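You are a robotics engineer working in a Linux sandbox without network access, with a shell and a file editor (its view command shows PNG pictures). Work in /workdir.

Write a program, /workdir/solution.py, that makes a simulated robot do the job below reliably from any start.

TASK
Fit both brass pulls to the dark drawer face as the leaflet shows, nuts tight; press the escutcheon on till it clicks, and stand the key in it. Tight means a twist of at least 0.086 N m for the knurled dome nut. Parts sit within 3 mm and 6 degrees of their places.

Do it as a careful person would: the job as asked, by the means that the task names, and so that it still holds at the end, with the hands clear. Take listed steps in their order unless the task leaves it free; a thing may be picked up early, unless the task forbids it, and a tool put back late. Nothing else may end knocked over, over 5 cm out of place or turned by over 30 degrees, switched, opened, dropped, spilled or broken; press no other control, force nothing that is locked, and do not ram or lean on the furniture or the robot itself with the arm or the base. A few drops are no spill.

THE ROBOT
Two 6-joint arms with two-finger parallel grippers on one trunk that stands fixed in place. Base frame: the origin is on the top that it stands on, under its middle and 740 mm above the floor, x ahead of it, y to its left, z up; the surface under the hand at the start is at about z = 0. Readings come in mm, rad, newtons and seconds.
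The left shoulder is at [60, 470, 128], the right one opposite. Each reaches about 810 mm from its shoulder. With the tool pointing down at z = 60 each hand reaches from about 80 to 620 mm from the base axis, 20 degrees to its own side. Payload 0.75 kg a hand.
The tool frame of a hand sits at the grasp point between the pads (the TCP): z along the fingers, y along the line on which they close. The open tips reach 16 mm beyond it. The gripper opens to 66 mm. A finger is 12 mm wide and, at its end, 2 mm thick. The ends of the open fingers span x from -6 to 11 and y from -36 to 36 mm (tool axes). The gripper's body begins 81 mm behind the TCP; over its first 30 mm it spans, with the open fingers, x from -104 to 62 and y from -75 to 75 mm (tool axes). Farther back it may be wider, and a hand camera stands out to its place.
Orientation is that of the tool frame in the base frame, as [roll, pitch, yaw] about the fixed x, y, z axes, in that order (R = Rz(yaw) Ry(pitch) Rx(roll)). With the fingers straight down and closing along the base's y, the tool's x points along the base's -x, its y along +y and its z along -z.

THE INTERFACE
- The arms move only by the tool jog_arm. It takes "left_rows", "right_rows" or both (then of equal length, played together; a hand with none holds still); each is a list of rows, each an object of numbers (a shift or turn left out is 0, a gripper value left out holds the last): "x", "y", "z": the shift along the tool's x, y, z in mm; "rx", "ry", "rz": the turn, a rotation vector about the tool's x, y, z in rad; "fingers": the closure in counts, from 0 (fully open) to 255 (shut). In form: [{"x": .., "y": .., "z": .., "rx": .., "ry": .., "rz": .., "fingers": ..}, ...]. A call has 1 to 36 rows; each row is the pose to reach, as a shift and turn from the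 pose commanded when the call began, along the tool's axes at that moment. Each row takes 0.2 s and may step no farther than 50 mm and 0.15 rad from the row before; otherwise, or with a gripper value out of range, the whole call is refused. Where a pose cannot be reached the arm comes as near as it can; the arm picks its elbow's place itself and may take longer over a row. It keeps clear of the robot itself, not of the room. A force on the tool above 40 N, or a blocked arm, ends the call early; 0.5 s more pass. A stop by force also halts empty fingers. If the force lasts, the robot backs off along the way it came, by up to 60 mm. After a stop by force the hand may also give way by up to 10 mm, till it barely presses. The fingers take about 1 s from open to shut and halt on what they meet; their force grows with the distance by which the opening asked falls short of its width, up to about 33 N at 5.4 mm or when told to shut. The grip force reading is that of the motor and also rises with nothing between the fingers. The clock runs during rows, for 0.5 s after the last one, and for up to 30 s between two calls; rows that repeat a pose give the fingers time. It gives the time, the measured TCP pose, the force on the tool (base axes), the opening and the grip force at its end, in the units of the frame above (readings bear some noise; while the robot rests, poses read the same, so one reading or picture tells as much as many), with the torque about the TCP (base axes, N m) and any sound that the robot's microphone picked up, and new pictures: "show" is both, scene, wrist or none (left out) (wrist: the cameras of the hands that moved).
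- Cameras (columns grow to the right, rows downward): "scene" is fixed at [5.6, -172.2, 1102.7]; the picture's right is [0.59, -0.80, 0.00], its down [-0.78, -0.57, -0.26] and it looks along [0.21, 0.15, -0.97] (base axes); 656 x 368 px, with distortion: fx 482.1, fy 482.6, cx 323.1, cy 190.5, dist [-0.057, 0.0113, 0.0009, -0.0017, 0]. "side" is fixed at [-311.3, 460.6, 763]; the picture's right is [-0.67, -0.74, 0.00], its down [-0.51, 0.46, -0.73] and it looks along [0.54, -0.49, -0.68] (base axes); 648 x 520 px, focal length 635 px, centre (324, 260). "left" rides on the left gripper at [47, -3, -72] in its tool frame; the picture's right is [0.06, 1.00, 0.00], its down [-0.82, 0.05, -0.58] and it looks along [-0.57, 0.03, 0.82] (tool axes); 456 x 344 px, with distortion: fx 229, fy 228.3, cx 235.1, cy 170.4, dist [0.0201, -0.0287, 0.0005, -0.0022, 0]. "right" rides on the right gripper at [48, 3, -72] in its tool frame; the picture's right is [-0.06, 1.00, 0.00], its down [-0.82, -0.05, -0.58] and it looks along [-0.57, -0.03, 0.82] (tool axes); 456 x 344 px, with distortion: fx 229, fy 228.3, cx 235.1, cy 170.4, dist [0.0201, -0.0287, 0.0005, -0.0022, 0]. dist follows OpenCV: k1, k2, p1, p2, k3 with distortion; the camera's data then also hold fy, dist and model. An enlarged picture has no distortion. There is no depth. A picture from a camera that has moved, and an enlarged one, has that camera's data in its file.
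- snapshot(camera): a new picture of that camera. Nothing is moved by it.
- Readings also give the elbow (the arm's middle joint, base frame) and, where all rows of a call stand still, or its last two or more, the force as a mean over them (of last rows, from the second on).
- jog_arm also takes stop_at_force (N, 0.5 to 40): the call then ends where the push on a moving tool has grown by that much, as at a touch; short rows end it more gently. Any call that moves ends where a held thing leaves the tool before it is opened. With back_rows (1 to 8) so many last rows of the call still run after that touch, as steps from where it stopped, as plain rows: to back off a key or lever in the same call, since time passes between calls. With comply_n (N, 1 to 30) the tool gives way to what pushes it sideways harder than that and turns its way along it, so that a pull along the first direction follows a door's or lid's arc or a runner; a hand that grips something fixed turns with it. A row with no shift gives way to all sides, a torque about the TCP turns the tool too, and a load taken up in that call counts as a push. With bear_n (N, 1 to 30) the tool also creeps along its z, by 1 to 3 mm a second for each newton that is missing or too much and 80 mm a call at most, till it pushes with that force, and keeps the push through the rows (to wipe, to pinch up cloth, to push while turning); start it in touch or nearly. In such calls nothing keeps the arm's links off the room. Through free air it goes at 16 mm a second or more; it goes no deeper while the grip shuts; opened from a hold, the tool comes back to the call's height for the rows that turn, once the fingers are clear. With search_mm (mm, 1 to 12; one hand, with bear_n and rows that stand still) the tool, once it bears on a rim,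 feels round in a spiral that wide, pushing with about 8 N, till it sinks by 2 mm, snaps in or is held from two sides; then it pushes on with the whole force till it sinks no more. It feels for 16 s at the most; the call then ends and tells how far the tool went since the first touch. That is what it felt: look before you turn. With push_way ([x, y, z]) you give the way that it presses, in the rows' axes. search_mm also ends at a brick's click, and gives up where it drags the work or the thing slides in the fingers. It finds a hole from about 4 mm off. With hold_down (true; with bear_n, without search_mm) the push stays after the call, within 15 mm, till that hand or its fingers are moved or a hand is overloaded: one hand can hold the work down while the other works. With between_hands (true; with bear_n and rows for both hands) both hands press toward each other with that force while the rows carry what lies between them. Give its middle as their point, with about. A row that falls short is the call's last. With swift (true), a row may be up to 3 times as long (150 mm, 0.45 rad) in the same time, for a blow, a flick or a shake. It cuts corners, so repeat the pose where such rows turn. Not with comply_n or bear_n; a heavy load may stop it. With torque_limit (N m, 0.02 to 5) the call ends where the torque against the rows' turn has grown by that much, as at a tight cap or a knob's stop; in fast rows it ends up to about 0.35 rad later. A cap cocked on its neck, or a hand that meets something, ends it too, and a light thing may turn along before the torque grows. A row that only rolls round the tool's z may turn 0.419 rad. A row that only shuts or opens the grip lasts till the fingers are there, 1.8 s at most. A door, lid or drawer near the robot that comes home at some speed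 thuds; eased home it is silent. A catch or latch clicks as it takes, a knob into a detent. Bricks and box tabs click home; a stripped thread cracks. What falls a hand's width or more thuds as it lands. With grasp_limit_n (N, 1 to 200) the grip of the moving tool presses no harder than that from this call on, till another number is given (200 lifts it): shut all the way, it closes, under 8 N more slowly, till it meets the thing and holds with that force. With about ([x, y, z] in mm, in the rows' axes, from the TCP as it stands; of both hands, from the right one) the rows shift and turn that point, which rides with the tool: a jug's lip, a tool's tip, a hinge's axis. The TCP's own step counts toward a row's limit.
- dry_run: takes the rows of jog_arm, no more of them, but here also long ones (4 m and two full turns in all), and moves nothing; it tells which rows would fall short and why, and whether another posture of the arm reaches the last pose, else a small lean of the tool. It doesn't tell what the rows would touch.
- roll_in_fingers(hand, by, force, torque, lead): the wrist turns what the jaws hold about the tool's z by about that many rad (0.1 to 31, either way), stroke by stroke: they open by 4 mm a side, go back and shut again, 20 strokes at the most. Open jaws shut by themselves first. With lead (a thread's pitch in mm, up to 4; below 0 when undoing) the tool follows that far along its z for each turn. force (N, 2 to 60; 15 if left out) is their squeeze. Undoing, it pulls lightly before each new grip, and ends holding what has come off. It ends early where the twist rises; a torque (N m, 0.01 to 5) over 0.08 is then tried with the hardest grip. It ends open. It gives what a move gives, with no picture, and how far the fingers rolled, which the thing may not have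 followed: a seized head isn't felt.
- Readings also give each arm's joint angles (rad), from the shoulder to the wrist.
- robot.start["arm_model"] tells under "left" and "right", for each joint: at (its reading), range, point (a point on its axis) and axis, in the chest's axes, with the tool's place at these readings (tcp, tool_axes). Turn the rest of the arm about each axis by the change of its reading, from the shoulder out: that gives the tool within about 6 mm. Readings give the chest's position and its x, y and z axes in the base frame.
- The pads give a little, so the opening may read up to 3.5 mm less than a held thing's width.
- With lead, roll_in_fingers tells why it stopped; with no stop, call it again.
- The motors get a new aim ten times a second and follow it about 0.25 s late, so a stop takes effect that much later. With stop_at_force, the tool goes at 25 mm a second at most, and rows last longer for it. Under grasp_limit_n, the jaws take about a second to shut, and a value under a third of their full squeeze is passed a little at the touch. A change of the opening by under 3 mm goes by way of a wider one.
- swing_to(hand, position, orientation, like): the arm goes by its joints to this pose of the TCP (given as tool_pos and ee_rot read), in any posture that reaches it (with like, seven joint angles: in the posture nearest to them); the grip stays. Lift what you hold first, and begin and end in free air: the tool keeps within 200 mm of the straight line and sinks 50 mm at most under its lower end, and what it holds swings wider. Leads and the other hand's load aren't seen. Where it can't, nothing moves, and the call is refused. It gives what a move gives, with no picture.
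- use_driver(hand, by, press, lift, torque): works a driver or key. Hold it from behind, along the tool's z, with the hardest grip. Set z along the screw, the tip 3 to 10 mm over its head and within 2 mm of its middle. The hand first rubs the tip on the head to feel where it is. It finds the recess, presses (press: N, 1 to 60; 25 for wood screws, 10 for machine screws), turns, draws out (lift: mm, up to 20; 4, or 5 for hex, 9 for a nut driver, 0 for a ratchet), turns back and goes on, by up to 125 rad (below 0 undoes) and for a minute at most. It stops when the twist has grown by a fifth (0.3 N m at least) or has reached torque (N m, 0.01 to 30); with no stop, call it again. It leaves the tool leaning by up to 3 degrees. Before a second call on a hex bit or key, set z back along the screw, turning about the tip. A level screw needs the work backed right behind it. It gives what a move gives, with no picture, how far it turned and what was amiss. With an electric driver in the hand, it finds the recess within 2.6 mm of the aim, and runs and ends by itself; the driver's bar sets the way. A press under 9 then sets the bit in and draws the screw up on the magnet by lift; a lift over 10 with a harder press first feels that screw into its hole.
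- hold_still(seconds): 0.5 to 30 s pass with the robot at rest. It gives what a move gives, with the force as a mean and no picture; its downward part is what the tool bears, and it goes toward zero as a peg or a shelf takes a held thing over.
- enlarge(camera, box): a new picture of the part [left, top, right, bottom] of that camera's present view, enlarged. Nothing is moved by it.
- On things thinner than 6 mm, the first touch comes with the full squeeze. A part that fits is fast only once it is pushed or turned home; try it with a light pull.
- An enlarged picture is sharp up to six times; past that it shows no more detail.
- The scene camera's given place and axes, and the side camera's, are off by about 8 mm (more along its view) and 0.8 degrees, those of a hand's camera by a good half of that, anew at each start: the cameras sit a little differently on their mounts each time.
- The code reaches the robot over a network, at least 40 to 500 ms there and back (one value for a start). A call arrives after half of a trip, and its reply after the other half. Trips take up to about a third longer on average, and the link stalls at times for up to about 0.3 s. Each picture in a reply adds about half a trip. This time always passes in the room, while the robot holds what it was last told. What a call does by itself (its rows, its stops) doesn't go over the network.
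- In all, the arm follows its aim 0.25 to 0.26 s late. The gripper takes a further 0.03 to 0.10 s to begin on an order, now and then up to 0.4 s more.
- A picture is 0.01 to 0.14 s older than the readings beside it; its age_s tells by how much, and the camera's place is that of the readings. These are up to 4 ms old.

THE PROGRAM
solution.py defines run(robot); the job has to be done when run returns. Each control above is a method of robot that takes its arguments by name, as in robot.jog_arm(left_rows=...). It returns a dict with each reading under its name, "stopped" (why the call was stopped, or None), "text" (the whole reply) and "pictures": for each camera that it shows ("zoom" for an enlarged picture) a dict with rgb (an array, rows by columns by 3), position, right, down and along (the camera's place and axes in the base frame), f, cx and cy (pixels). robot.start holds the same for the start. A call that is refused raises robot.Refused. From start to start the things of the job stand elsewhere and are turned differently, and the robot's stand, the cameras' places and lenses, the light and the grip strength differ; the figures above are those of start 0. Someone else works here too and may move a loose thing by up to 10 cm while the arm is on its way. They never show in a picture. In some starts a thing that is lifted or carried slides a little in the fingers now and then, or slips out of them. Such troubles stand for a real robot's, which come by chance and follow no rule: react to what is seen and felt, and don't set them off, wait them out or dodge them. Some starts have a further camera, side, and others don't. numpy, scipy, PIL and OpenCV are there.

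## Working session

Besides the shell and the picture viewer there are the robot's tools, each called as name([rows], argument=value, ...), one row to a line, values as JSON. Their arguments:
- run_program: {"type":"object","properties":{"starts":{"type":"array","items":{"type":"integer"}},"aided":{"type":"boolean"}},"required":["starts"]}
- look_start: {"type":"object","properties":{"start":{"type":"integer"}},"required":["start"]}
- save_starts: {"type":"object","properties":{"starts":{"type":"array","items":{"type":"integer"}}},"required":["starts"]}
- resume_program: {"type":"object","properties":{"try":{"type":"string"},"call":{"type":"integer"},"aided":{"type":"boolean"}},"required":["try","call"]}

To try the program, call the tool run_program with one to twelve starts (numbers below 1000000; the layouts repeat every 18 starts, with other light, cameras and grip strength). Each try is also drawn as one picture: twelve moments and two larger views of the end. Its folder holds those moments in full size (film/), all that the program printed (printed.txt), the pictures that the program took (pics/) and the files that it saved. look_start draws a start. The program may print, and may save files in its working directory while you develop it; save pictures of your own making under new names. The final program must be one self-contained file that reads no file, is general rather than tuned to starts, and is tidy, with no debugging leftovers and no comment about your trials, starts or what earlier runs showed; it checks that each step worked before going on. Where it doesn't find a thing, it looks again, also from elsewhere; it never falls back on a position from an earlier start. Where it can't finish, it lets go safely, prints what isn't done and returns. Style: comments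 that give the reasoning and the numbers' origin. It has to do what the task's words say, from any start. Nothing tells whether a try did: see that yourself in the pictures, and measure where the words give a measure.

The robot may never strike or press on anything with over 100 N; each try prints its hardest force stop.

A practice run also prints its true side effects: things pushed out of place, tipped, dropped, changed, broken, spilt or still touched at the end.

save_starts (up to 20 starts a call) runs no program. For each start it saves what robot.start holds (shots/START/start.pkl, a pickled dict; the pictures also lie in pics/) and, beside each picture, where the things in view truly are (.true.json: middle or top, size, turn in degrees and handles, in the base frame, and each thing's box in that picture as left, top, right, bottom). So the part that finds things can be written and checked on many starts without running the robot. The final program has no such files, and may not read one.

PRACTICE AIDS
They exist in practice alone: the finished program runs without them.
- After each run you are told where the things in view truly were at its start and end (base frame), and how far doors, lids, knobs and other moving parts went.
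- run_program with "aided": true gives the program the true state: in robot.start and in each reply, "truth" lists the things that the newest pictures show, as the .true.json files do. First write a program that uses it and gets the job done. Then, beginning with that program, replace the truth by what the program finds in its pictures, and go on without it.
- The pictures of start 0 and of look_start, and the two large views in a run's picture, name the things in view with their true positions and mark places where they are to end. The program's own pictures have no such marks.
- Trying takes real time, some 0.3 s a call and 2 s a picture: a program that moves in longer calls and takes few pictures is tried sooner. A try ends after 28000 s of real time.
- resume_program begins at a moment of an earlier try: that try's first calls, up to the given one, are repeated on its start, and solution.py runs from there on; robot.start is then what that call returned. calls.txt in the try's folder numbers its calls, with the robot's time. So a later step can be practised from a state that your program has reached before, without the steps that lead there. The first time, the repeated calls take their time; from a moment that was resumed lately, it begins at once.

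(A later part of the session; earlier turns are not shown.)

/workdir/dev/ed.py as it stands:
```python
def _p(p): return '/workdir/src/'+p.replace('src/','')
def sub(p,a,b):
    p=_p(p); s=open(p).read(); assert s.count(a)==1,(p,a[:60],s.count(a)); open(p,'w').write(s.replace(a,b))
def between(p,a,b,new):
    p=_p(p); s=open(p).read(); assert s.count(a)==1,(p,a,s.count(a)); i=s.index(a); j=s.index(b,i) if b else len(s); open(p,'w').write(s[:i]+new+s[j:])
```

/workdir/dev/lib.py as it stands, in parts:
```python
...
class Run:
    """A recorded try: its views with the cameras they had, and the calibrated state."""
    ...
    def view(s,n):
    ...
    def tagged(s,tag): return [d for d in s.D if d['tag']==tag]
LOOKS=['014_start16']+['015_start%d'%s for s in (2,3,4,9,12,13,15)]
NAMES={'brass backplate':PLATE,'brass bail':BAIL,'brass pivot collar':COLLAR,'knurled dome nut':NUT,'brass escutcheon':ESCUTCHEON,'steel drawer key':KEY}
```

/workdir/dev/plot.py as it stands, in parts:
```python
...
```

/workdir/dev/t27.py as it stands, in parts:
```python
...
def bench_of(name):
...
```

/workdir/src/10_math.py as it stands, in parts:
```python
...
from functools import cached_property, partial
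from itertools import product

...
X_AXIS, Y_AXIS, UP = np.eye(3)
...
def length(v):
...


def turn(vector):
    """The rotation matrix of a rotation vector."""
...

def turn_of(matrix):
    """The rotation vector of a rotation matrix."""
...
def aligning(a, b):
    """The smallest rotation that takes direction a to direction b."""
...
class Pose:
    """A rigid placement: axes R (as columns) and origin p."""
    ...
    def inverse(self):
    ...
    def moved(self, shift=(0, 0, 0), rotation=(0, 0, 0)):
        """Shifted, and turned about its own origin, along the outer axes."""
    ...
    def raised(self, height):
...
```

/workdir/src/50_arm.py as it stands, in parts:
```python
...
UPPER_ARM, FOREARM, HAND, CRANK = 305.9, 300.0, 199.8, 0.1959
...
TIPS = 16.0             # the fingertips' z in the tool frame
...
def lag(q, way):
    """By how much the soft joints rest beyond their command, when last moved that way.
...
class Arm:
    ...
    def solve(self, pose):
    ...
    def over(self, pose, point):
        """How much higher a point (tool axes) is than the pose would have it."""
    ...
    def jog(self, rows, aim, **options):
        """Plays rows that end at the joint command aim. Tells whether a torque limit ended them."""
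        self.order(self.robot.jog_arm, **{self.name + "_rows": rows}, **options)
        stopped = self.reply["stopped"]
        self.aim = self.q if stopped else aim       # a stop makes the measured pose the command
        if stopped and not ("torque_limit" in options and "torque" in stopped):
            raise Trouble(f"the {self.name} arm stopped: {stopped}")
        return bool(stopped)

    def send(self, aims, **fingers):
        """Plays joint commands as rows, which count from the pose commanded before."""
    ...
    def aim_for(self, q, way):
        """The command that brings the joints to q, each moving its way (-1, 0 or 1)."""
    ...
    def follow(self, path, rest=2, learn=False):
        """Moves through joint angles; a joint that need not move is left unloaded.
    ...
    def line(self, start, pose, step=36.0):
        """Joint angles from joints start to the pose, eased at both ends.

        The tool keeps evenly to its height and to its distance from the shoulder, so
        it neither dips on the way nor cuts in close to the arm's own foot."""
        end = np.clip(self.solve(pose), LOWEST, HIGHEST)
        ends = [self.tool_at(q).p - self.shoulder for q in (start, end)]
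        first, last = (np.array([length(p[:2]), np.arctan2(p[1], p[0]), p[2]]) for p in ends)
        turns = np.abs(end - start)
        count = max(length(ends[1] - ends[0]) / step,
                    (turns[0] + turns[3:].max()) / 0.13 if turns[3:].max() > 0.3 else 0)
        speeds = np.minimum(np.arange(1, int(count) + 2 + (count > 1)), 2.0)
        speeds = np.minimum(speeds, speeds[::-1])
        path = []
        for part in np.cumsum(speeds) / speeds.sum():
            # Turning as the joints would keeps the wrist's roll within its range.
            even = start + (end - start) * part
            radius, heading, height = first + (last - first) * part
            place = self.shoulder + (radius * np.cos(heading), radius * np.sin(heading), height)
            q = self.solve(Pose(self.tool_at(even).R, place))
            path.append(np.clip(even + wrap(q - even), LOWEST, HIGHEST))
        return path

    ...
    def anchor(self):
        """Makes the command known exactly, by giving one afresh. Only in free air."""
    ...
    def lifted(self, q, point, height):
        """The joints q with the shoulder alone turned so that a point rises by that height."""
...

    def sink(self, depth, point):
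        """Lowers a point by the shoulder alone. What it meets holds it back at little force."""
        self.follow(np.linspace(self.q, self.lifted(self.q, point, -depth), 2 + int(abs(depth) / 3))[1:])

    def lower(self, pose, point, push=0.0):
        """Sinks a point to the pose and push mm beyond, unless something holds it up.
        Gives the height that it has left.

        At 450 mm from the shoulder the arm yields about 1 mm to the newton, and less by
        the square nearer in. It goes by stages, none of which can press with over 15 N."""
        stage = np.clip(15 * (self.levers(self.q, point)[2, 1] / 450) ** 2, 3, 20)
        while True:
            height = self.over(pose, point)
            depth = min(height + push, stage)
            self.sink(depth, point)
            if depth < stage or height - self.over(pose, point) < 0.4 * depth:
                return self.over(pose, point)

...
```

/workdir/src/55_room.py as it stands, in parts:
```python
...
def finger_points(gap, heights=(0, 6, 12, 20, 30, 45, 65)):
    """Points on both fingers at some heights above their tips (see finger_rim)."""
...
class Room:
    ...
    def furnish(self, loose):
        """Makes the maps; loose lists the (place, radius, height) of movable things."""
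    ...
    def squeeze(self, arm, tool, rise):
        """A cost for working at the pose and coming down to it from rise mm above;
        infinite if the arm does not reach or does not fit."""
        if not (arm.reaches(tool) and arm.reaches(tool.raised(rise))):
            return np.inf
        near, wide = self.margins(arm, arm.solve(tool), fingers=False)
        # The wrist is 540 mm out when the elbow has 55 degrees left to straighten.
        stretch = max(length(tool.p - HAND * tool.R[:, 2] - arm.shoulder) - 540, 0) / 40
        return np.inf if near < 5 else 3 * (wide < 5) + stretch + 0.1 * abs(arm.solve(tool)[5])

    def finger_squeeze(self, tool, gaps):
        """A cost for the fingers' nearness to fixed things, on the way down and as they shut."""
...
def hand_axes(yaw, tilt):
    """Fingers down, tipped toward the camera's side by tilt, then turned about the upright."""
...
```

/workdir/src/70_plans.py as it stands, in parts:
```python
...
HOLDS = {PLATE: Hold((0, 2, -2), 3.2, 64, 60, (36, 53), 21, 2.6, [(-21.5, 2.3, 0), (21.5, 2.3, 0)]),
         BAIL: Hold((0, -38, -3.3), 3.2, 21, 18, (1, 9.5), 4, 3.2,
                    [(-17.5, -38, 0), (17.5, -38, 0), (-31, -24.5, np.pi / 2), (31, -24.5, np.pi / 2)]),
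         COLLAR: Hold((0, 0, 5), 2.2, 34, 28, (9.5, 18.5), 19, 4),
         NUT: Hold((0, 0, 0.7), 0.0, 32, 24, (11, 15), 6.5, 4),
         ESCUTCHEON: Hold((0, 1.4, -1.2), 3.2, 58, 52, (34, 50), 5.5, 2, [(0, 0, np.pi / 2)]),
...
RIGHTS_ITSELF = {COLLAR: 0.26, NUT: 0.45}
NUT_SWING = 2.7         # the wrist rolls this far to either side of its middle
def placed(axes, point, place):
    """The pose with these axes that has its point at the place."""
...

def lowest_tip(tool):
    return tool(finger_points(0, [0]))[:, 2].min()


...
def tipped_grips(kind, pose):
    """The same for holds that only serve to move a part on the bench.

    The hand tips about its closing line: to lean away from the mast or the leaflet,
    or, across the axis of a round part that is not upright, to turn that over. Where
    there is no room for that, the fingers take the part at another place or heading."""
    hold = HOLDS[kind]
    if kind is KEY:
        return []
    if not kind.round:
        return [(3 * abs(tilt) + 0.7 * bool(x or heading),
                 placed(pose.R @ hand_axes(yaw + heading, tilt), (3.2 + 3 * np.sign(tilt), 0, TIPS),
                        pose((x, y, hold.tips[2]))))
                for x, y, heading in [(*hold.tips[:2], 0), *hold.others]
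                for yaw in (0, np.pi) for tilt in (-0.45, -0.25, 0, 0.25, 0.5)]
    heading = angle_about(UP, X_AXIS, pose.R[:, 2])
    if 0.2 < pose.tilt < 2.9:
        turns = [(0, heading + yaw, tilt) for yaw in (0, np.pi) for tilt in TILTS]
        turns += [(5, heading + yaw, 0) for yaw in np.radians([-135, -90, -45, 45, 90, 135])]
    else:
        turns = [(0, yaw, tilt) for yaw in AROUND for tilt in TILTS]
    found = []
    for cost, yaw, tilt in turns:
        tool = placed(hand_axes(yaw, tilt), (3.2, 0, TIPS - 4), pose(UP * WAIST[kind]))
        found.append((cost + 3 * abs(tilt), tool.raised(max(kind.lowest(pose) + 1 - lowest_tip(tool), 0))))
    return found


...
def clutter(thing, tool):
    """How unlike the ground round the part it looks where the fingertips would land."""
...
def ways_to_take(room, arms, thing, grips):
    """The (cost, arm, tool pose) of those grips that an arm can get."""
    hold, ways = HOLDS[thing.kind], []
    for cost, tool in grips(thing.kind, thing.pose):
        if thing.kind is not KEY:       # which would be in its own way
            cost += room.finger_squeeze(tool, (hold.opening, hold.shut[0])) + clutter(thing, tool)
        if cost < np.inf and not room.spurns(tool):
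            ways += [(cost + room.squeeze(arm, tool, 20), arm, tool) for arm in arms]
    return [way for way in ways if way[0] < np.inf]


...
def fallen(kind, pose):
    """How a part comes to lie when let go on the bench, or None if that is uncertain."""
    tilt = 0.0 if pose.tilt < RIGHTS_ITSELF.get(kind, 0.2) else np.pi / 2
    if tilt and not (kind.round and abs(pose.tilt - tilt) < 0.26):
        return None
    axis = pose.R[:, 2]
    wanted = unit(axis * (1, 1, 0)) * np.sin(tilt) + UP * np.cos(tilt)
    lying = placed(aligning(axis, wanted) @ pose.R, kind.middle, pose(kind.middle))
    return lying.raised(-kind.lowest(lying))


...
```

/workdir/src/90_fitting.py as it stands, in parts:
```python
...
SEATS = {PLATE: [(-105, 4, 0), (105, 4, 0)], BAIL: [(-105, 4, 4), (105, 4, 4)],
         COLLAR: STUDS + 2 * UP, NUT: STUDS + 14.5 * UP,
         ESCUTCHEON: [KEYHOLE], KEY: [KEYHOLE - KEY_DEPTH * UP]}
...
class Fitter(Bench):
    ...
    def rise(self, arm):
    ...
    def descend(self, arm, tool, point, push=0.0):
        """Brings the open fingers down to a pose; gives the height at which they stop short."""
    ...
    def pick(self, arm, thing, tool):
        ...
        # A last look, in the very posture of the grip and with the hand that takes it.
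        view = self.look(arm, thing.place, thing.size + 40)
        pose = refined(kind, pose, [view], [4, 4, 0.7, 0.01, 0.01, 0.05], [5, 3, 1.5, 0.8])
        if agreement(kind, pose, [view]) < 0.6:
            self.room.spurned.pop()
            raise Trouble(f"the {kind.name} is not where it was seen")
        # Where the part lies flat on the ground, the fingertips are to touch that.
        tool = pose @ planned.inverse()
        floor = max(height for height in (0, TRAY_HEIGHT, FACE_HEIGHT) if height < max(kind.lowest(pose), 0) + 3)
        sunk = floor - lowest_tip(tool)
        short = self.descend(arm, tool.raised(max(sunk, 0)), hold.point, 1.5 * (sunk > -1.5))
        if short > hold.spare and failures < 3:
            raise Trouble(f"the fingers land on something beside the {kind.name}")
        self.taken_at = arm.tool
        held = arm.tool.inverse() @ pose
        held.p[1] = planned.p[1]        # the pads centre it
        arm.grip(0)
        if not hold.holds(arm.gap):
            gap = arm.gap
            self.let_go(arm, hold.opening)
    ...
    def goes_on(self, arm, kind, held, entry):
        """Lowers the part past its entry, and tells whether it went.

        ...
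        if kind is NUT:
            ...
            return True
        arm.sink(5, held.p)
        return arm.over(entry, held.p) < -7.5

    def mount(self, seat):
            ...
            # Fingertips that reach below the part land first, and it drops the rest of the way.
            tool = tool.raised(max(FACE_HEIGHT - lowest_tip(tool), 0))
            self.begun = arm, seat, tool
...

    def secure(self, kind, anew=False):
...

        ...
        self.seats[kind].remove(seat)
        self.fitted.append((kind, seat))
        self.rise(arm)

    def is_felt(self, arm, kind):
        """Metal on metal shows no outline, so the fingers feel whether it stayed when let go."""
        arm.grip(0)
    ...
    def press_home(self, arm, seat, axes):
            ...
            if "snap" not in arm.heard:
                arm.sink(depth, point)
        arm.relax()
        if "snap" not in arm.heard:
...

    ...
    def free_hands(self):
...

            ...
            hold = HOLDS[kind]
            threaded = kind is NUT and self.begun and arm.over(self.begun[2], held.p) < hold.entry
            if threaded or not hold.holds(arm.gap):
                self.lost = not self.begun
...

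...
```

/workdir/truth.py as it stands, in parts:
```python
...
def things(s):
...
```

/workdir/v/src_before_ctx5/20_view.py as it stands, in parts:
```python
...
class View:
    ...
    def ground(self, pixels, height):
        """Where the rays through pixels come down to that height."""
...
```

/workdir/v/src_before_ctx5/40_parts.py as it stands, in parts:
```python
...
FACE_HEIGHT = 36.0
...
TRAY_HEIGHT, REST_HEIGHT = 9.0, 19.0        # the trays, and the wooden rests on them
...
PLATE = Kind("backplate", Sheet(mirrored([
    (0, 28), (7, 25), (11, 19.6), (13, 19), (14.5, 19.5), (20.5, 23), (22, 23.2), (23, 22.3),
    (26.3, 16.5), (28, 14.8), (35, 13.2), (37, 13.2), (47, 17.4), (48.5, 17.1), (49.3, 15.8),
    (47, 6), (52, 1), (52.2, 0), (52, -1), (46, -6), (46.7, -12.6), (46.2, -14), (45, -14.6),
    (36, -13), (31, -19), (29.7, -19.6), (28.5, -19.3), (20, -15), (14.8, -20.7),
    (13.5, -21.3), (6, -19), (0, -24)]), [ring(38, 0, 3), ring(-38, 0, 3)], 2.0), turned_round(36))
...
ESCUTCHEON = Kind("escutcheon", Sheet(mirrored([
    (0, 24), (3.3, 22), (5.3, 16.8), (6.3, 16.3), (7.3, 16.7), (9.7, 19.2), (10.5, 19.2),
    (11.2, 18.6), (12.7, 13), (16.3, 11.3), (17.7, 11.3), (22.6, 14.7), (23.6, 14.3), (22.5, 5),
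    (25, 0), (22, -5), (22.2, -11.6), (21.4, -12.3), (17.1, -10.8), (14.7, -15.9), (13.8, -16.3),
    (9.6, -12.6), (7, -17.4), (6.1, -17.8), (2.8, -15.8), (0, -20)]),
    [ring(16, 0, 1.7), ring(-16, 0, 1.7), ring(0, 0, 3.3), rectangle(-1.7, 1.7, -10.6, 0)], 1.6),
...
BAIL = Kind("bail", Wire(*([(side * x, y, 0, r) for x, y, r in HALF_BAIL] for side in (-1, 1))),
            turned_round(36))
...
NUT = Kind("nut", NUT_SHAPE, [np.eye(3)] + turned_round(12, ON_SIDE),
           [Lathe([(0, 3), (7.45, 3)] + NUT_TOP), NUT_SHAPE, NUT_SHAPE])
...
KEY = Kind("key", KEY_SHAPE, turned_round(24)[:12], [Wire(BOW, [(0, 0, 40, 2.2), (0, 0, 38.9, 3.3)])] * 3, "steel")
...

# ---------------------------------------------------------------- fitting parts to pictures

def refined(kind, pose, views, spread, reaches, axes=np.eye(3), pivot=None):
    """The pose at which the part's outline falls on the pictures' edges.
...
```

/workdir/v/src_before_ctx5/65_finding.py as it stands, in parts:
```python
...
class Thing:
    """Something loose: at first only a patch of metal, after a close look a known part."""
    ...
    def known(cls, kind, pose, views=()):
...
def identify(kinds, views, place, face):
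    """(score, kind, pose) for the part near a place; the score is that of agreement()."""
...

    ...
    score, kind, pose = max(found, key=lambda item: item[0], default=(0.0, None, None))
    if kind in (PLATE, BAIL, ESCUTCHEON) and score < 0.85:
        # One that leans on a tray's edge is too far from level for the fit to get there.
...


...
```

```bash
cd /workdir && cat src/30_shapes.py | sed -n 1,124p; python - <<'EOF'
import sys; sys.path.insert(0,'/workdir/dev')
from lib import *
from truth import things
for s in range(18): print(s,[(t['name'].split()[-1][:3],round(t['tilt']),round(t['centre'][2])) for t in things(s) if t['name'] in NAMES and t['tilt']>5])
EOF
```

```text
# ---------------------------------------------------------------- shapes
# Every shape tells, for rays from one origin (in its own axes), by how many mm they
# miss it; rays that hit it give a negative number. On its outline that is zero.

def mirrored(half):
    half = np.array(half, float)
    return np.r_[half, half[::-1] * (-1, 1)]


def ring(x, y, radius, count=24):
    angles = np.arange(count) * 2 * np.pi / count
    return np.c_[x + radius * np.cos(angles), y + radius * np.sin(angles)]


def rectangle(x0, x1, y0, y1):
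    return np.array([(x0, y0), (x1, y0), (x1, y1), (x0, y1)], float)


class Figure:
    """Signed distance from a plane figure with holes, tabulated on a fine grid."""

    def __init__(self, corners, holes=(), cell=0.1, margin=6):
        self.cell = cell
        self.low = corners.min(0) - margin
        self.last = np.ceil((corners.max(0) + margin - self.low) / cell)
        grid = np.zeros(self.last[::-1].astype(int) + 1, np.uint8)
        for loop, value in [(corners, 1)] + [(hole, 0) for hole in holes]:
            cv2.fillPoly(grid, [np.int32(np.rint((loop - self.low) / cell * 16))], value, shift=4)
        outside, inside = (cv2.distanceTransform(g, cv2.DIST_L2, cv2.DIST_MASK_PRECISE)
                           for g in (1 - grid, grid))
        self.table = cv2.GaussianBlur((outside - inside + grid) * np.float32(cell), (0, 0), 1)

    def __call__(self, x, y):
        u, v = (x - self.low[0]) / self.cell, (y - self.low[1]) / self.cell
        cu, cv = np.clip(u, 0, self.last[0] - 1.001), np.clip(v, 0, self.last[1] - 1.001)
        i, j = cv.astype(int), cu.astype(int)
        a, b, t = cv - i, cu - j, self.table
        return ((1 - a) * ((1 - b) * t[i, j] + b * t[i, j + 1])
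                + a * ((1 - b) * t[i + 1, j] + b * t[i + 1, j + 1])
                + np.hypot(u - cu, v - cv) * self.cell)


def crossing(origin, rays, heights):
    """x and y of rays where they pass the given heights."""
    steep = np.where(np.abs(rays[:, 2]) < 1e-3, 1e-3, rays[:, 2])
    reach = (np.asarray(heights) - origin[2]) / steep[:, None]
    return origin[0] + reach * rays[:, :1], origin[1] + reach * rays[:, 1:2]


class Sheet:
    """A flat part; its underside is at z = 0."""

    def __init__(self, corners, holes, thickness):
        self.figure = Figure(corners, holes)
        self.heights = np.linspace(0, thickness, 3)
        x, y = (g.ravel() for g in np.mgrid[-60:61:3.0, -60:61:3.0])
        flat = np.r_[corners, np.c_[x, y][self.figure(x, y) < 0]]
        self.cloud = np.concatenate([np.c_[flat, np.full(len(flat), z)] for z in (0, thickness)])

    def miss(self, origin, rays):
        return self.figure(*crossing(origin, rays, self.heights)).min(1)


class Lathe:
    """A round part about z, from its profile of (radius, height), taken as solid."""

    def __init__(self, profile):
        profile = np.array(profile, float)
        self.figure = Figure(mirrored(profile), cell=0.05)
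        self.cloud = np.concatenate([np.c_[ring(0, 0, r, 16), np.full(16, z)] for r, z in profile])
        self.middle = middle_of(self)
        self.reach = np.linalg.norm(self.cloud - self.middle, axis=1).max()

    def miss(self, origin, rays):
        along = rays @ (self.middle - origin)
        for span in (self.reach, self.reach / 8):       # coarse, then fine
            along = along[:, None] + np.linspace(-span, span, 17)
            points = origin + along[..., None] * rays[:, None]
            gap = self.figure(np.hypot(points[..., 0], points[..., 1]), points[..., 2])
            along = along[np.arange(len(rays)), gap.argmin(1)]
        return gap.min(1)


class Wire:
    """A part of round section, from chains of (x, y, z, radius): a row of spheres."""

    def __init__(self, *chains):
        beads = []
        for chain in map(np.array, chains):
            run = np.r_[0, np.cumsum(np.linalg.norm(np.diff(chain[:, :3], axis=0), axis=1))]
            places = np.linspace(0, run[-1], int(run[-1] / 0.7) + 2)
            beads.append(np.array([np.interp(places, run, column) for column in chain.T]).T)
        beads = np.concatenate(beads)
        self.centres, self.radii = beads[:, :3], beads[:, 3]
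        self.cloud = np.concatenate([self.centres[::2] + self.radii[::2, None] * way
                                     for way in np.r_[np.eye(3), -np.eye(3)]])

    def miss(self, origin, rays):
        offset = self.centres - origin
        across = np.maximum((offset ** 2).sum(1) - (rays @ offset.T) ** 2, 0)
        return (np.sqrt(across) - self.radii).min(1)


class Joined:
    """A part made up of several shapes, each with its pose in the part."""

    def __init__(self, *pieces):
        self.pieces = pieces
        self.cloud = np.concatenate([pose(shape.cloud) for shape, pose in pieces])

    def miss(self, origin, rays):
        return np.min([miss_of(shape, pose, Pose(p=origin), rays) for shape, pose in self.pieces], axis=0)


def middle_of(shape):
    return (shape.cloud.min(0) + shape.cloud.max(0)) / 2


def miss_of(shape, pose, camera, local_rays):
    """By how much a camera's rays miss the shape at that pose."""
    seen = pose.inverse() @ camera
    return shape.miss(seen.p, local_rays @ seen.R.T)
0 []
1 [('bai', 9, 11)]
2 [('nut', 90, 7)]
3 [('bac', 21, 21), ('bai', 16, 9), ('col', 90, 8), ('col', 90, 8), ('esc', 22, 19)]
4 [('bai', 26, 18)]
5 [('bac', 17, 19), ('bai', 18, 17)]
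6 [('nut', 90, 7)]
7 [('bac', 22, 21), ('bai', 9, 7)]
8 [('bac', 15, 19)]
9 [('bai', 25, 15)]
10 []
11 [('bai', 16, 9)]
12 [('bac', 20, 21), ('bai', 16, 15)]
13 [('bac', 21, 21), ('bac', 16, 19), ('col', 90, 8)]
14 [('bai', 8, 6)]
15 [('nut', 90, 7), ('esc', 13, 14)]
16 [('bai', 9, 16), ('bac', 21, 21), ('col', 180, 6)]
17 [('bai', 19, 17), ('bac', 20, 21)]
```

```bash
cd /workdir && python - <<'EOF'
import sys; sys.path.insert(0,'dev')
from ed import *
A='50_arm.py'
sub(A,'''        self.aim = self.q if stopped else aim       # a stop makes the measured pose the command
''','''        # After a stop the robot holds the measured pose, making up for the sag itself.
        self.aim = self.q - lag(self.q, 0) if stopped else aim
''')
sub(A,'''    def sink(self, depth, point):
        """Lowers a point by the shoulder alone. What it meets holds it back at little force."""
        self.follow(np.linspace(self.q, self.lifted(self.q, point, -depth), 2 + int(abs(depth) / 3))[1:])
''','''    def sink(self, depth, point, further=False):
        """Lowers a point by the shoulder alone. What it meets holds it back at little force.

        Going further, the other joints keep their commands, as each new one shakes them."""
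        path = np.linspace(self.q, self.lifted(self.q, point, -depth), 2 + int(abs(depth) / 3))[1:]
        if further:
            shoulder = np.eye(6)[1]
            aims = [np.where(shoulder, self.aim_for(q, shoulder * np.sign(depth)), self.aim) for q in path]
            self.send(aims + aims[-1:] * 2)
        else:
            self.follow(path)
''')
sub(A,'''        while True:
            height = self.over(pose, point)
            depth = min(height + push, stage)
            self.sink(depth, point)
''','''        for done in count():
            height = self.over(pose, point)
            depth = min(height + push, stage)
            self.sink(depth, point, further=done > 0)
''')
sub(A,'''        count = max(length(ends[1] - ends[0]) / step,
                    (turns[0] + turns[3:].max()) / 0.13 if turns[3:].max() > 0.3 else 0)
        speeds = np.minimum(np.arange(1, int(count) + 2 + (count > 1)), 2.0)
''','''        rows = max(length(ends[1] - ends[0]) / step,
                   (turns[0] + turns[3:].max()) / 0.13 if turns[3:].max() > 0.3 else 0)
        speeds = np.minimum(np.arange(1, int(rows) + 2 + (rows > 1)), 2.0)
''')
sub('10_math.py','import product','import count, product')
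R='55_room.py'
sub(R,'''        # The wrist is 540 mm out when the elbow has 55 degrees left to straighten.
        stretch = max(length(tool.p - HAND * tool.R[:, 2] - arm.shoulder) - 540, 0) / 40
        return np.inf if near < 5 else 3 * (wide < 5) + stretch + 0.1 * abs(arm.solve(tool)[5])
''','''        # The wrist is 540 mm out when the elbow has 55 degrees left to straighten, and
        # 578 mm at 35 degrees. Any straighter, the arm cannot be steered finely.
        stretch = max(length(tool.p - HAND * tool.R[:, 2] - arm.shoulder) - 540, 0) / 38
        return np.inf if near < 5 or stretch > 1 else 3 * (wide < 5) + stretch + 0.1 * abs(arm.solve(tool)[5])
''')
P='70_plans.py'
sub(P,'''def lowest_tip(tool):
    return tool(finger_points(0, [0]))[:, 2].min()
''','''def lowest_tip(tool, gap):
    return tool(finger_points(gap, [0]))[:, 2].min()


def sunk(kind, pose, tool):
    """How far the open fingertips would be in the bench, tray or drawer face under a part."""
    lowest = kind.lowest(pose)
    floor = max(height for height in (0, TRAY_HEIGHT, FACE_HEIGHT) if height < max(lowest, 0) + 3)
    return (lowest if lowest < floor + 3 else floor) - lowest_tip(tool, HOLDS[kind].opening)


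def bite(kind, held):
    """How far both pads reach down past the places where they meet a part that is held so."""
    x, y, z = held(kind.shape.cloud).T
    between = (np.abs(x - 3.2) < 6) & (np.abs(y) < HOLDS[kind].opening / 2)
    if not between.any():
        return 0.0
    y, z = y[between], z[between]
    return TIPS - max(z[y > y.max() - 0.3].min(), z[y < y.min() + 0.3].min())
''')
sub(P,'''    or, across the axis of a round part that is not upright, to turn that over. Where
    there is no room for that, the fingers take the part at another place or heading."""
''','''    or, across the axis of a round part that is not upright, to turn that over. Where
    there is no room for that, the fingers take the part at another place or heading.
    A flat part that leans is also taken with the hand more level than it, since a
    finger closing up its slope would miss the edge that lies on the ground."""
''')
sub(P,'''        return [(3 * abs(tilt) + 0.7 * bool(x or heading),
                 placed(pose.R @ hand_axes(yaw + heading, tilt), (3.2 + 3 * np.sign(tilt), 0, TIPS),
                        pose((x, y, hold.tips[2]))))
                for x, y, heading in [(*hold.tips[:2], 0), *hold.others]
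                for yaw in (0, np.pi) for tilt in (-0.45, -0.25, 0, 0.25, 0.5)]
''','''        found, normal = [], pose.R[:, 2]
        for (x, y, heading), yaw, tilt, share in product(
                [(*hold.tips[:2], 0), *hold.others], (0, np.pi), (-0.45, -0.25, 0, 0.25, 0.5),
                (0, 0.5, 1) if pose.tilt > 0.12 else (0,)):
            axes = turn(share * turn_of(aligning(normal, UP))) @ pose.R @ hand_axes(yaw + heading, tilt)
            tool = placed(axes, (3.2 + 3 * np.sign(tilt), 0, TIPS), pose((x, y, hold.tips[2])))
            found.append((3 * abs(tilt) + 0.7 * bool(x or heading) + 0.3 * share,
                          tool.raised(-abs(axes[:, 1] @ normal) * hold.shut[1] / 2)))
        return found
''')
sub(P,"max(kind.lowest(pose) + 1 - lowest_tip(tool), 0)","max(kind.lowest(pose) + 1 - lowest_tip(tool, 0), 0)")
sub(P,'''    hold, ways = HOLDS[thing.kind], []
    for cost, tool in grips(thing.kind, thing.pose):
        if thing.kind is not KEY:       # which would be in its own way
            cost += room.finger_squeeze(tool, (hold.opening, hold.shut[0])) + clutter(thing, tool)
''','''    kind, hold, ways = thing.kind, HOLDS[thing.kind], []
    for cost, tool in grips(kind, thing.pose):
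        if kind is not KEY:             # which would be in its own way
            tool = tool.raised(max(sunk(kind, thing.pose, tool), 0))
            cost += room.finger_squeeze(tool, (hold.opening, hold.shut[0])) + clutter(thing, tool)
        if kind in FLAT:
            depth = bite(kind, tool.inverse() @ thing.pose)
            cost += np.inf if depth < 0.8 else 4 * max(1.6 - depth, 0)
''')
sub(P,"tilt = 0.0 if pose.tilt < RIGHTS_ITSELF.get(kind, 0.2) else np.pi / 2","tilt = 0.0 if pose.tilt < RIGHTS_ITSELF.get(kind, 0.5) else np.pi / 2")
sub('40_parts.py','''

# ---------------------------------------------------------------- fitting parts to pictures''','''FLAT = PLATE, BAIL, ESCUTCHEON


# ---------------------------------------------------------------- fitting parts to pictures''')
sub('65_finding.py','kind in (PLATE, BAIL, ESCUTCHEON)','kind in FLAT')
F='90_fitting.py'
sub(F,'''        floor = max(height for height in (0, TRAY_HEIGHT, FACE_HEIGHT) if height < max(kind.lowest(pose), 0) + 3)
        sunk = floor - lowest_tip(tool)
        short = self.descend(arm, tool.raised(max(sunk, 0)), hold.point, 1.5 * (sunk > -1.5))
''','''        short = self.descend(arm, tool, hold.point, 2 * (sunk(kind, pose, tool) > -1.5))
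''')
sub(F,"lowest_tip(tool), 0))","lowest_tip(tool, 0), 0))")
sub(F,'''        self.fitted.append((kind, seat))
        self.rise(arm)
''','''        self.fitted.append((kind, seat))
        self.rise(arm)
        if kind is NUT:
            arm.anchor()
''')
sub(F,'''            threaded = kind is NUT and self.begun and arm.over(self.begun[2], held.p) < hold.entry
''','''            threaded = (kind is NUT and self.begun and arm.q[5] > 1 - NUT_SWING
                        and arm.over(self.begun[2], held.p) < hold.entry)
''')
sub(F,'''        arm.sink(5, held.p)
''','''        arm.sink(5, held.p, further=True)
''')
sub(F,'''                arm.sink(depth, point)
''','''                arm.sink(depth, point, further=True)
''')
EOF
grep -n "count" src/*.py | grep -v "counts\|#\|\"\"\"" | cut -c1-150; sed -i 's/lambda r,a,d,pt:log(.   sink/lambda r,a,d,pt,**k:log('"'"'   sink/' dev/job.py; grep -n "'sink'" dev/job.py | cut -c1-120
```

```text
src/10_math.py:3:from itertools import count, product
src/20_view.py:155:    count, labels, stats, _ = cv2.connectedComponentsWithStats(mask.astype(np.uint8))
src/20_view.py:156:    return [np.argwhere(labels == n)[:, ::-1] for n in range(1, count)
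src/30_shapes.py:12:def ring(x, y, radius, count=24):
src/30_shapes.py:13:    angles = np.arange(count) * 2 * np.pi / count
src/40_parts.py:65:def turned_round(count, attitude=np.eye(3)):
src/40_parts.py:66:    return [turn(UP * 2 * np.pi * n / count) @ attitude for n in range(count)]
src/50_arm.py:319:        for done in count():
src/55_room.py:63:                count += np.moveaxis(values, -1, 0) * plain
65:    wrap_(Arm,'sink',lambda r,a,d,pt,**k:log('   sink %.1f'%d,(a.tool(pt)-S['goal']).round(1) if np.allclose(S.get('p
```

```bash
cd /workdir && python - <<'EOF'
import sys; sys.path.insert(0,'dev')
from ed import *
A='50_arm.py'
sub(A,'''        for done in count():
''','''        further = False
        while True:
''')
sub(A,'''further=done > 0)
            if depth < stage or height - self.over(pose, point) < 0.4 * depth:
                return self.over(pose, point)
''','''further)
            if depth < stage or height - self.over(pose, point) < 0.4 * depth:
                return self.over(pose, point)
            further = True
''')
sub('10_math.py','import count, product','import product')
EOF
sed -i 's/lambda r,a,d,pt,\*\*k:log/lambda r,a,d,pt,*x,**k:log/' dev/job.py
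cat > dev/t32.py <<'EOF'
from t27 import *
K={k.name:k for k in HOLDS}
for name in LOOKS+['021_start5','021_start0','019_start8','019_start1']:
    r,b=bench_of(name); seen=[]
    b.seats={kind:[b.face.moved(b.face.R@at) for at in places] for kind,places in SEATS.items()}; b.room.furnish([])
    for d in r.tagged('fit'):
        if d.get('who','identify')=='identify' and d['kind'] and K[d['kind']] in FLAT and d['score']>.7 and all(length(d['p']-p)>30 for p in seen):
            seen.append(d['p']); kind=K[d['kind']]; th=Thing.known(kind,Pose(d['R'],d['p']),[r.view(n) for n in d['views']]); t0=time.time()
            ways=ways_to_take(b.room,b.arms,th,square_grips); g='sq'
            if not ways: ways=ways_to_take(b.room,b.arms,th,tipped_grips); g='TIP'
            if g=='sq' and th.pose.tilt<.12 and min(w[0] for w in ways)<1.5: continue
            s=''
            for c,a,tool in sorted(ways,key=lambda w:w[0])[:2]:
                h=tool.inverse()@th.pose; s+=' | %.1f %s t%.0f b%.1f at %s'%(c,a.name[0],180-tool.tilt*57.3,bite(kind,h),h.inverse()((3.2,0,16)).round())
            print(name[-7:],kind.name[:3],'t%.0f low%.0f'%(th.pose.tilt*57.3,kind.lowest(th.pose)),g,len(ways),s,'%.1fs'%(time.time()-t0))
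EOF
python dev/t32.py
```

```text
_start5 bac t19 low7 TIP 19  | 0.6 l t-0 b1.9 at [ 0.  4. -8.] | 0.7 l t-0 b1.9 at [ 0.  4. -8.] 0.7s
_start0 bai t4 low-0 TIP 6  | 1.6 l t10 b2.3 at [-31. -27.  -3.] | 4.7 l t10 b2.4 at [ 31. -27.  -3.] 0.3s
_start0 bai t3 low0 sq 1  | 3.1 l t3 b3.3 at [  0. -38.  -3.] 0.0s
_start1 bai t9 low5 sq 2  | 0.3 l t9 b3.3 at [ -0. -38.  -3.] | 0.6 l t9 b3.3 at [  0. -38.  -3.] 0.0s
_start1 bai t3 low0 sq 1  | 3.3 l t3 b3.3 at [  0. -38.  -3.] 0.0s
```

```bash
cd /workdir && python - <<'EOF'
import sys; sys.path.insert(0,'dev')
from lib import *
r=Run('015_start3'); print({d['tag']:list(d) for d in r.D})
EOF
sed -n 1,30p dev/t26.py
```

```text
{'follow': ['arm', 'q0', 'path', 'aim', 'q', 'learned', 'kw', 'F', 'T', 'tag', 'n'], 'view': ['arm', 'q', 'cam', 'gap', 'balance', 'args', 'tag', 'n'], 'state': ['face', 'arms', 'tag', 'n'], 'thing': ['metal', 'place', 'size', 'views', 'tag', 'n']}
from lib import *
import lib
from truth import things
import time
Z=[]
for name in LOOKS[int(sys.argv[1]):int(sys.argv[2])]:
    r=Run(name); T=[t for t in things(r.n) if t['name'] in NAMES]; print('--',name,end=' '); t0=time.time()
    for d in r.tagged('thing'):
        t=min(T,key=lambda o:length(o['centre'][:2]-d['place'][:2])); kind=NAMES[t['name']]
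        V=[r.view(n) for n in d['views']]
        kinds=[KEY] if d['metal']=='steel' else [k for k in (PLATE,BAIL,ESCUTCHEON,COLLAR,NUT) if .45*k.size<d['size']<1.5*k.size+8]
        a,k,p=identify(kinds,V,d['place'],r.face)
        if length(t['centre'][:2]-d['place'][:2])>30: print('\n  FALSE',d['place'],d['size'],k and k.name,'%.2f'%a); continue
        if k is None: print('\n  NONE',t['name'],d['size']); continue
        bad=k is not kind or abs(p.tilt*57.3-t['tilt'])>8 and not(k is BAIL) or a<.7
        print(('\n  BAD '+kind.name+' size %.0f '%d['size'] if bad else '')+'%s%.2f z%+.1f t%.0f/%d'%(k.name[0],a,p(k.middle)[2]-t['centre'][2],p.tilt*57.3,t['tilt']),end='\n' if bad else ' | ')
    print('%.0fs'%(time.time()-t0))
```

```bash
cd /workdir && cat > dev/t32.py <<'EOF'
from t27 import *
for name in LOOKS:
    r,b=bench_of(name); T=[t for t in things(r.n) if t['name'] in NAMES]
    b.seats={kind:[b.face.moved(b.face.R@at) for at in places] for kind,places in SEATS.items()}; b.room.furnish([])
    for d in r.tagged('thing'):
        t=min(T,key=lambda o:length(o['centre'][:2]-d['place'][:2])); kind=NAMES[t['name']]
        if kind in FLAT and length(t['centre'][:2]-d['place'][:2])<30:
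            V=[r.view(n) for n in d['views']]; sc,k,p=identify([kind],V,d['place'],r.face); th=Thing.known(kind,p,V)
            ways=ways_to_take(b.room,b.arms,th,square_grips); g='sq'
            if not ways: ways=ways_to_take(b.room,b.arms,th,tipped_grips); g='TIP'
            if g=='sq' and th.pose.tilt<.12 and min(w[0] for w in ways)<1.5: continue
            s=''
            for c,a,tool in sorted(ways,key=lambda w:w[0])[:2]:
                h=tool.inverse()@th.pose; s+=' | %.1f %s t%.0f b%.1f at %s'%(c,a.name[0],180-tool.tilt*57.3,bite(kind,h),h.inverse()((3.2,0,16)).round())
            print(name[-7:],kind.name[:3],'t%.0f low%.0f'%(th.pose.tilt*57.3,kind.lowest(th.pose)),g,len(ways),s)
EOF
python dev/t32.py
```

```text
start16 bac t0 low19 TIP 0 
start16 bac t23 low8 TIP 18  | 0.6 l t-0 b1.8 at [ -0.   5. -10.] | 0.7 l t-0 b1.8 at [ -0.   5. -10.]
start16 bai t9 low9 sq 1  | 1.4 l t9 b3.3 at [ -0. -38.  -3.]
start16 bai t3 low1 TIP 12  | 0.8 l t3 b3.3 at [-17. -38.  -3.] | 1.0 l t15 b2.5 at [ -3. -38.  -2.]
_start2 bac t2 low18 TIP 3  | 2.4 l t29 b3.8 at [24.  2. -3.] | 4.6 l t15 b4.0 at [24.  2. -3.]
_start2 bai t3 low10 sq 2  | 3.3 l t3 b3.3 at [ -0. -38.  -3.] | 3.3 l t3 b3.3 at [  0. -38.  -3.]
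_start3 bac t21 low9 TIP 19  | 0.6 l t-0 b1.9 at [-0.  5. -9.] | 0.6 l t-0 b1.9 at [-0.  5. -9.]
_start3 bai t16 low1 TIP 92  | 0.8 l t8 b1.7 at [ -0. -38.  -2.] | 0.8 l t8 b1.7 at [ -0. -38.  -2.]
_start3 esc t22 low9 sq 2  | 0.2 r t22 b2.8 at [-0.  1. -1.] | 0.3 r t22 b2.8 at [-0.  1. -1.]
_start4 bai t3 low1 TIP 6  | 1.6 l t15 b2.4 at [ 20. -38.  -2.] | 1.6 l t29 b2.0 at [  3. -38.  -1.]
_start4 bai t26 low1 sq 1  | 3.5 l t26 b3.3 at [ -0. -38.  -3.]
_start4 bai t23 low7 sq 1  | 4.2 l t23 b3.3 at [  0. -38.  -3.]
_start9 bac t0 low19 TIP 0 
_start9 bai t3 low0 sq 1  | 3.3 l t3 b3.3 at [  0. -38.  -3.]
_start9 bai t24 low2 sq 2  | 4.2 l t24 b3.3 at [  0. -38.  -3.] | 4.4 l t24 b3.3 at [ -0. -38.  -3.]
start12 bac t23 low9 TIP 19  | 0.6 l t-0 b1.8 at [ -0.   5. -10.] | 0.6 l t-0 b1.8 at [ -0.   5. -10.]
start12 bai t14 low6 TIP 63  | 1.1 l t14 b3.3 at [ 17. -38.  -3.] | 1.2 l t7 b3.7 at [ 31. -25.  -4.]
start12 bai t15 low5 TIP 63  | 1.1 l t7 b3.8 at [ 31. -25.  -4.] | 1.2 l t7 b3.8 at [ 31. -25.  -4.]
start13 bai t3 low1 TIP 1  | 5.2 l t17 b1.4 at [ 31. -22.  -2.]
start13 bac t23 low8 TIP 19  | 0.6 l t-0 b1.8 at [ -0.   5. -10.] | 0.7 l t-0 b1.8 at [ -0.   5. -10.]
start13 bac t18 low8 TIP 18  | 0.8 l t-0 b1.9 at [ 0.  4. -8.] | 0.9 l t-0 b1.9 at [ 0.  4. -8.]
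start15 esc t15 low9 TIP 29  | 0.6 r t-0 b1.5 at [-0.  3. -6.] | 0.9 r t-0 b1.5 at [-0.  3. -6.]
```

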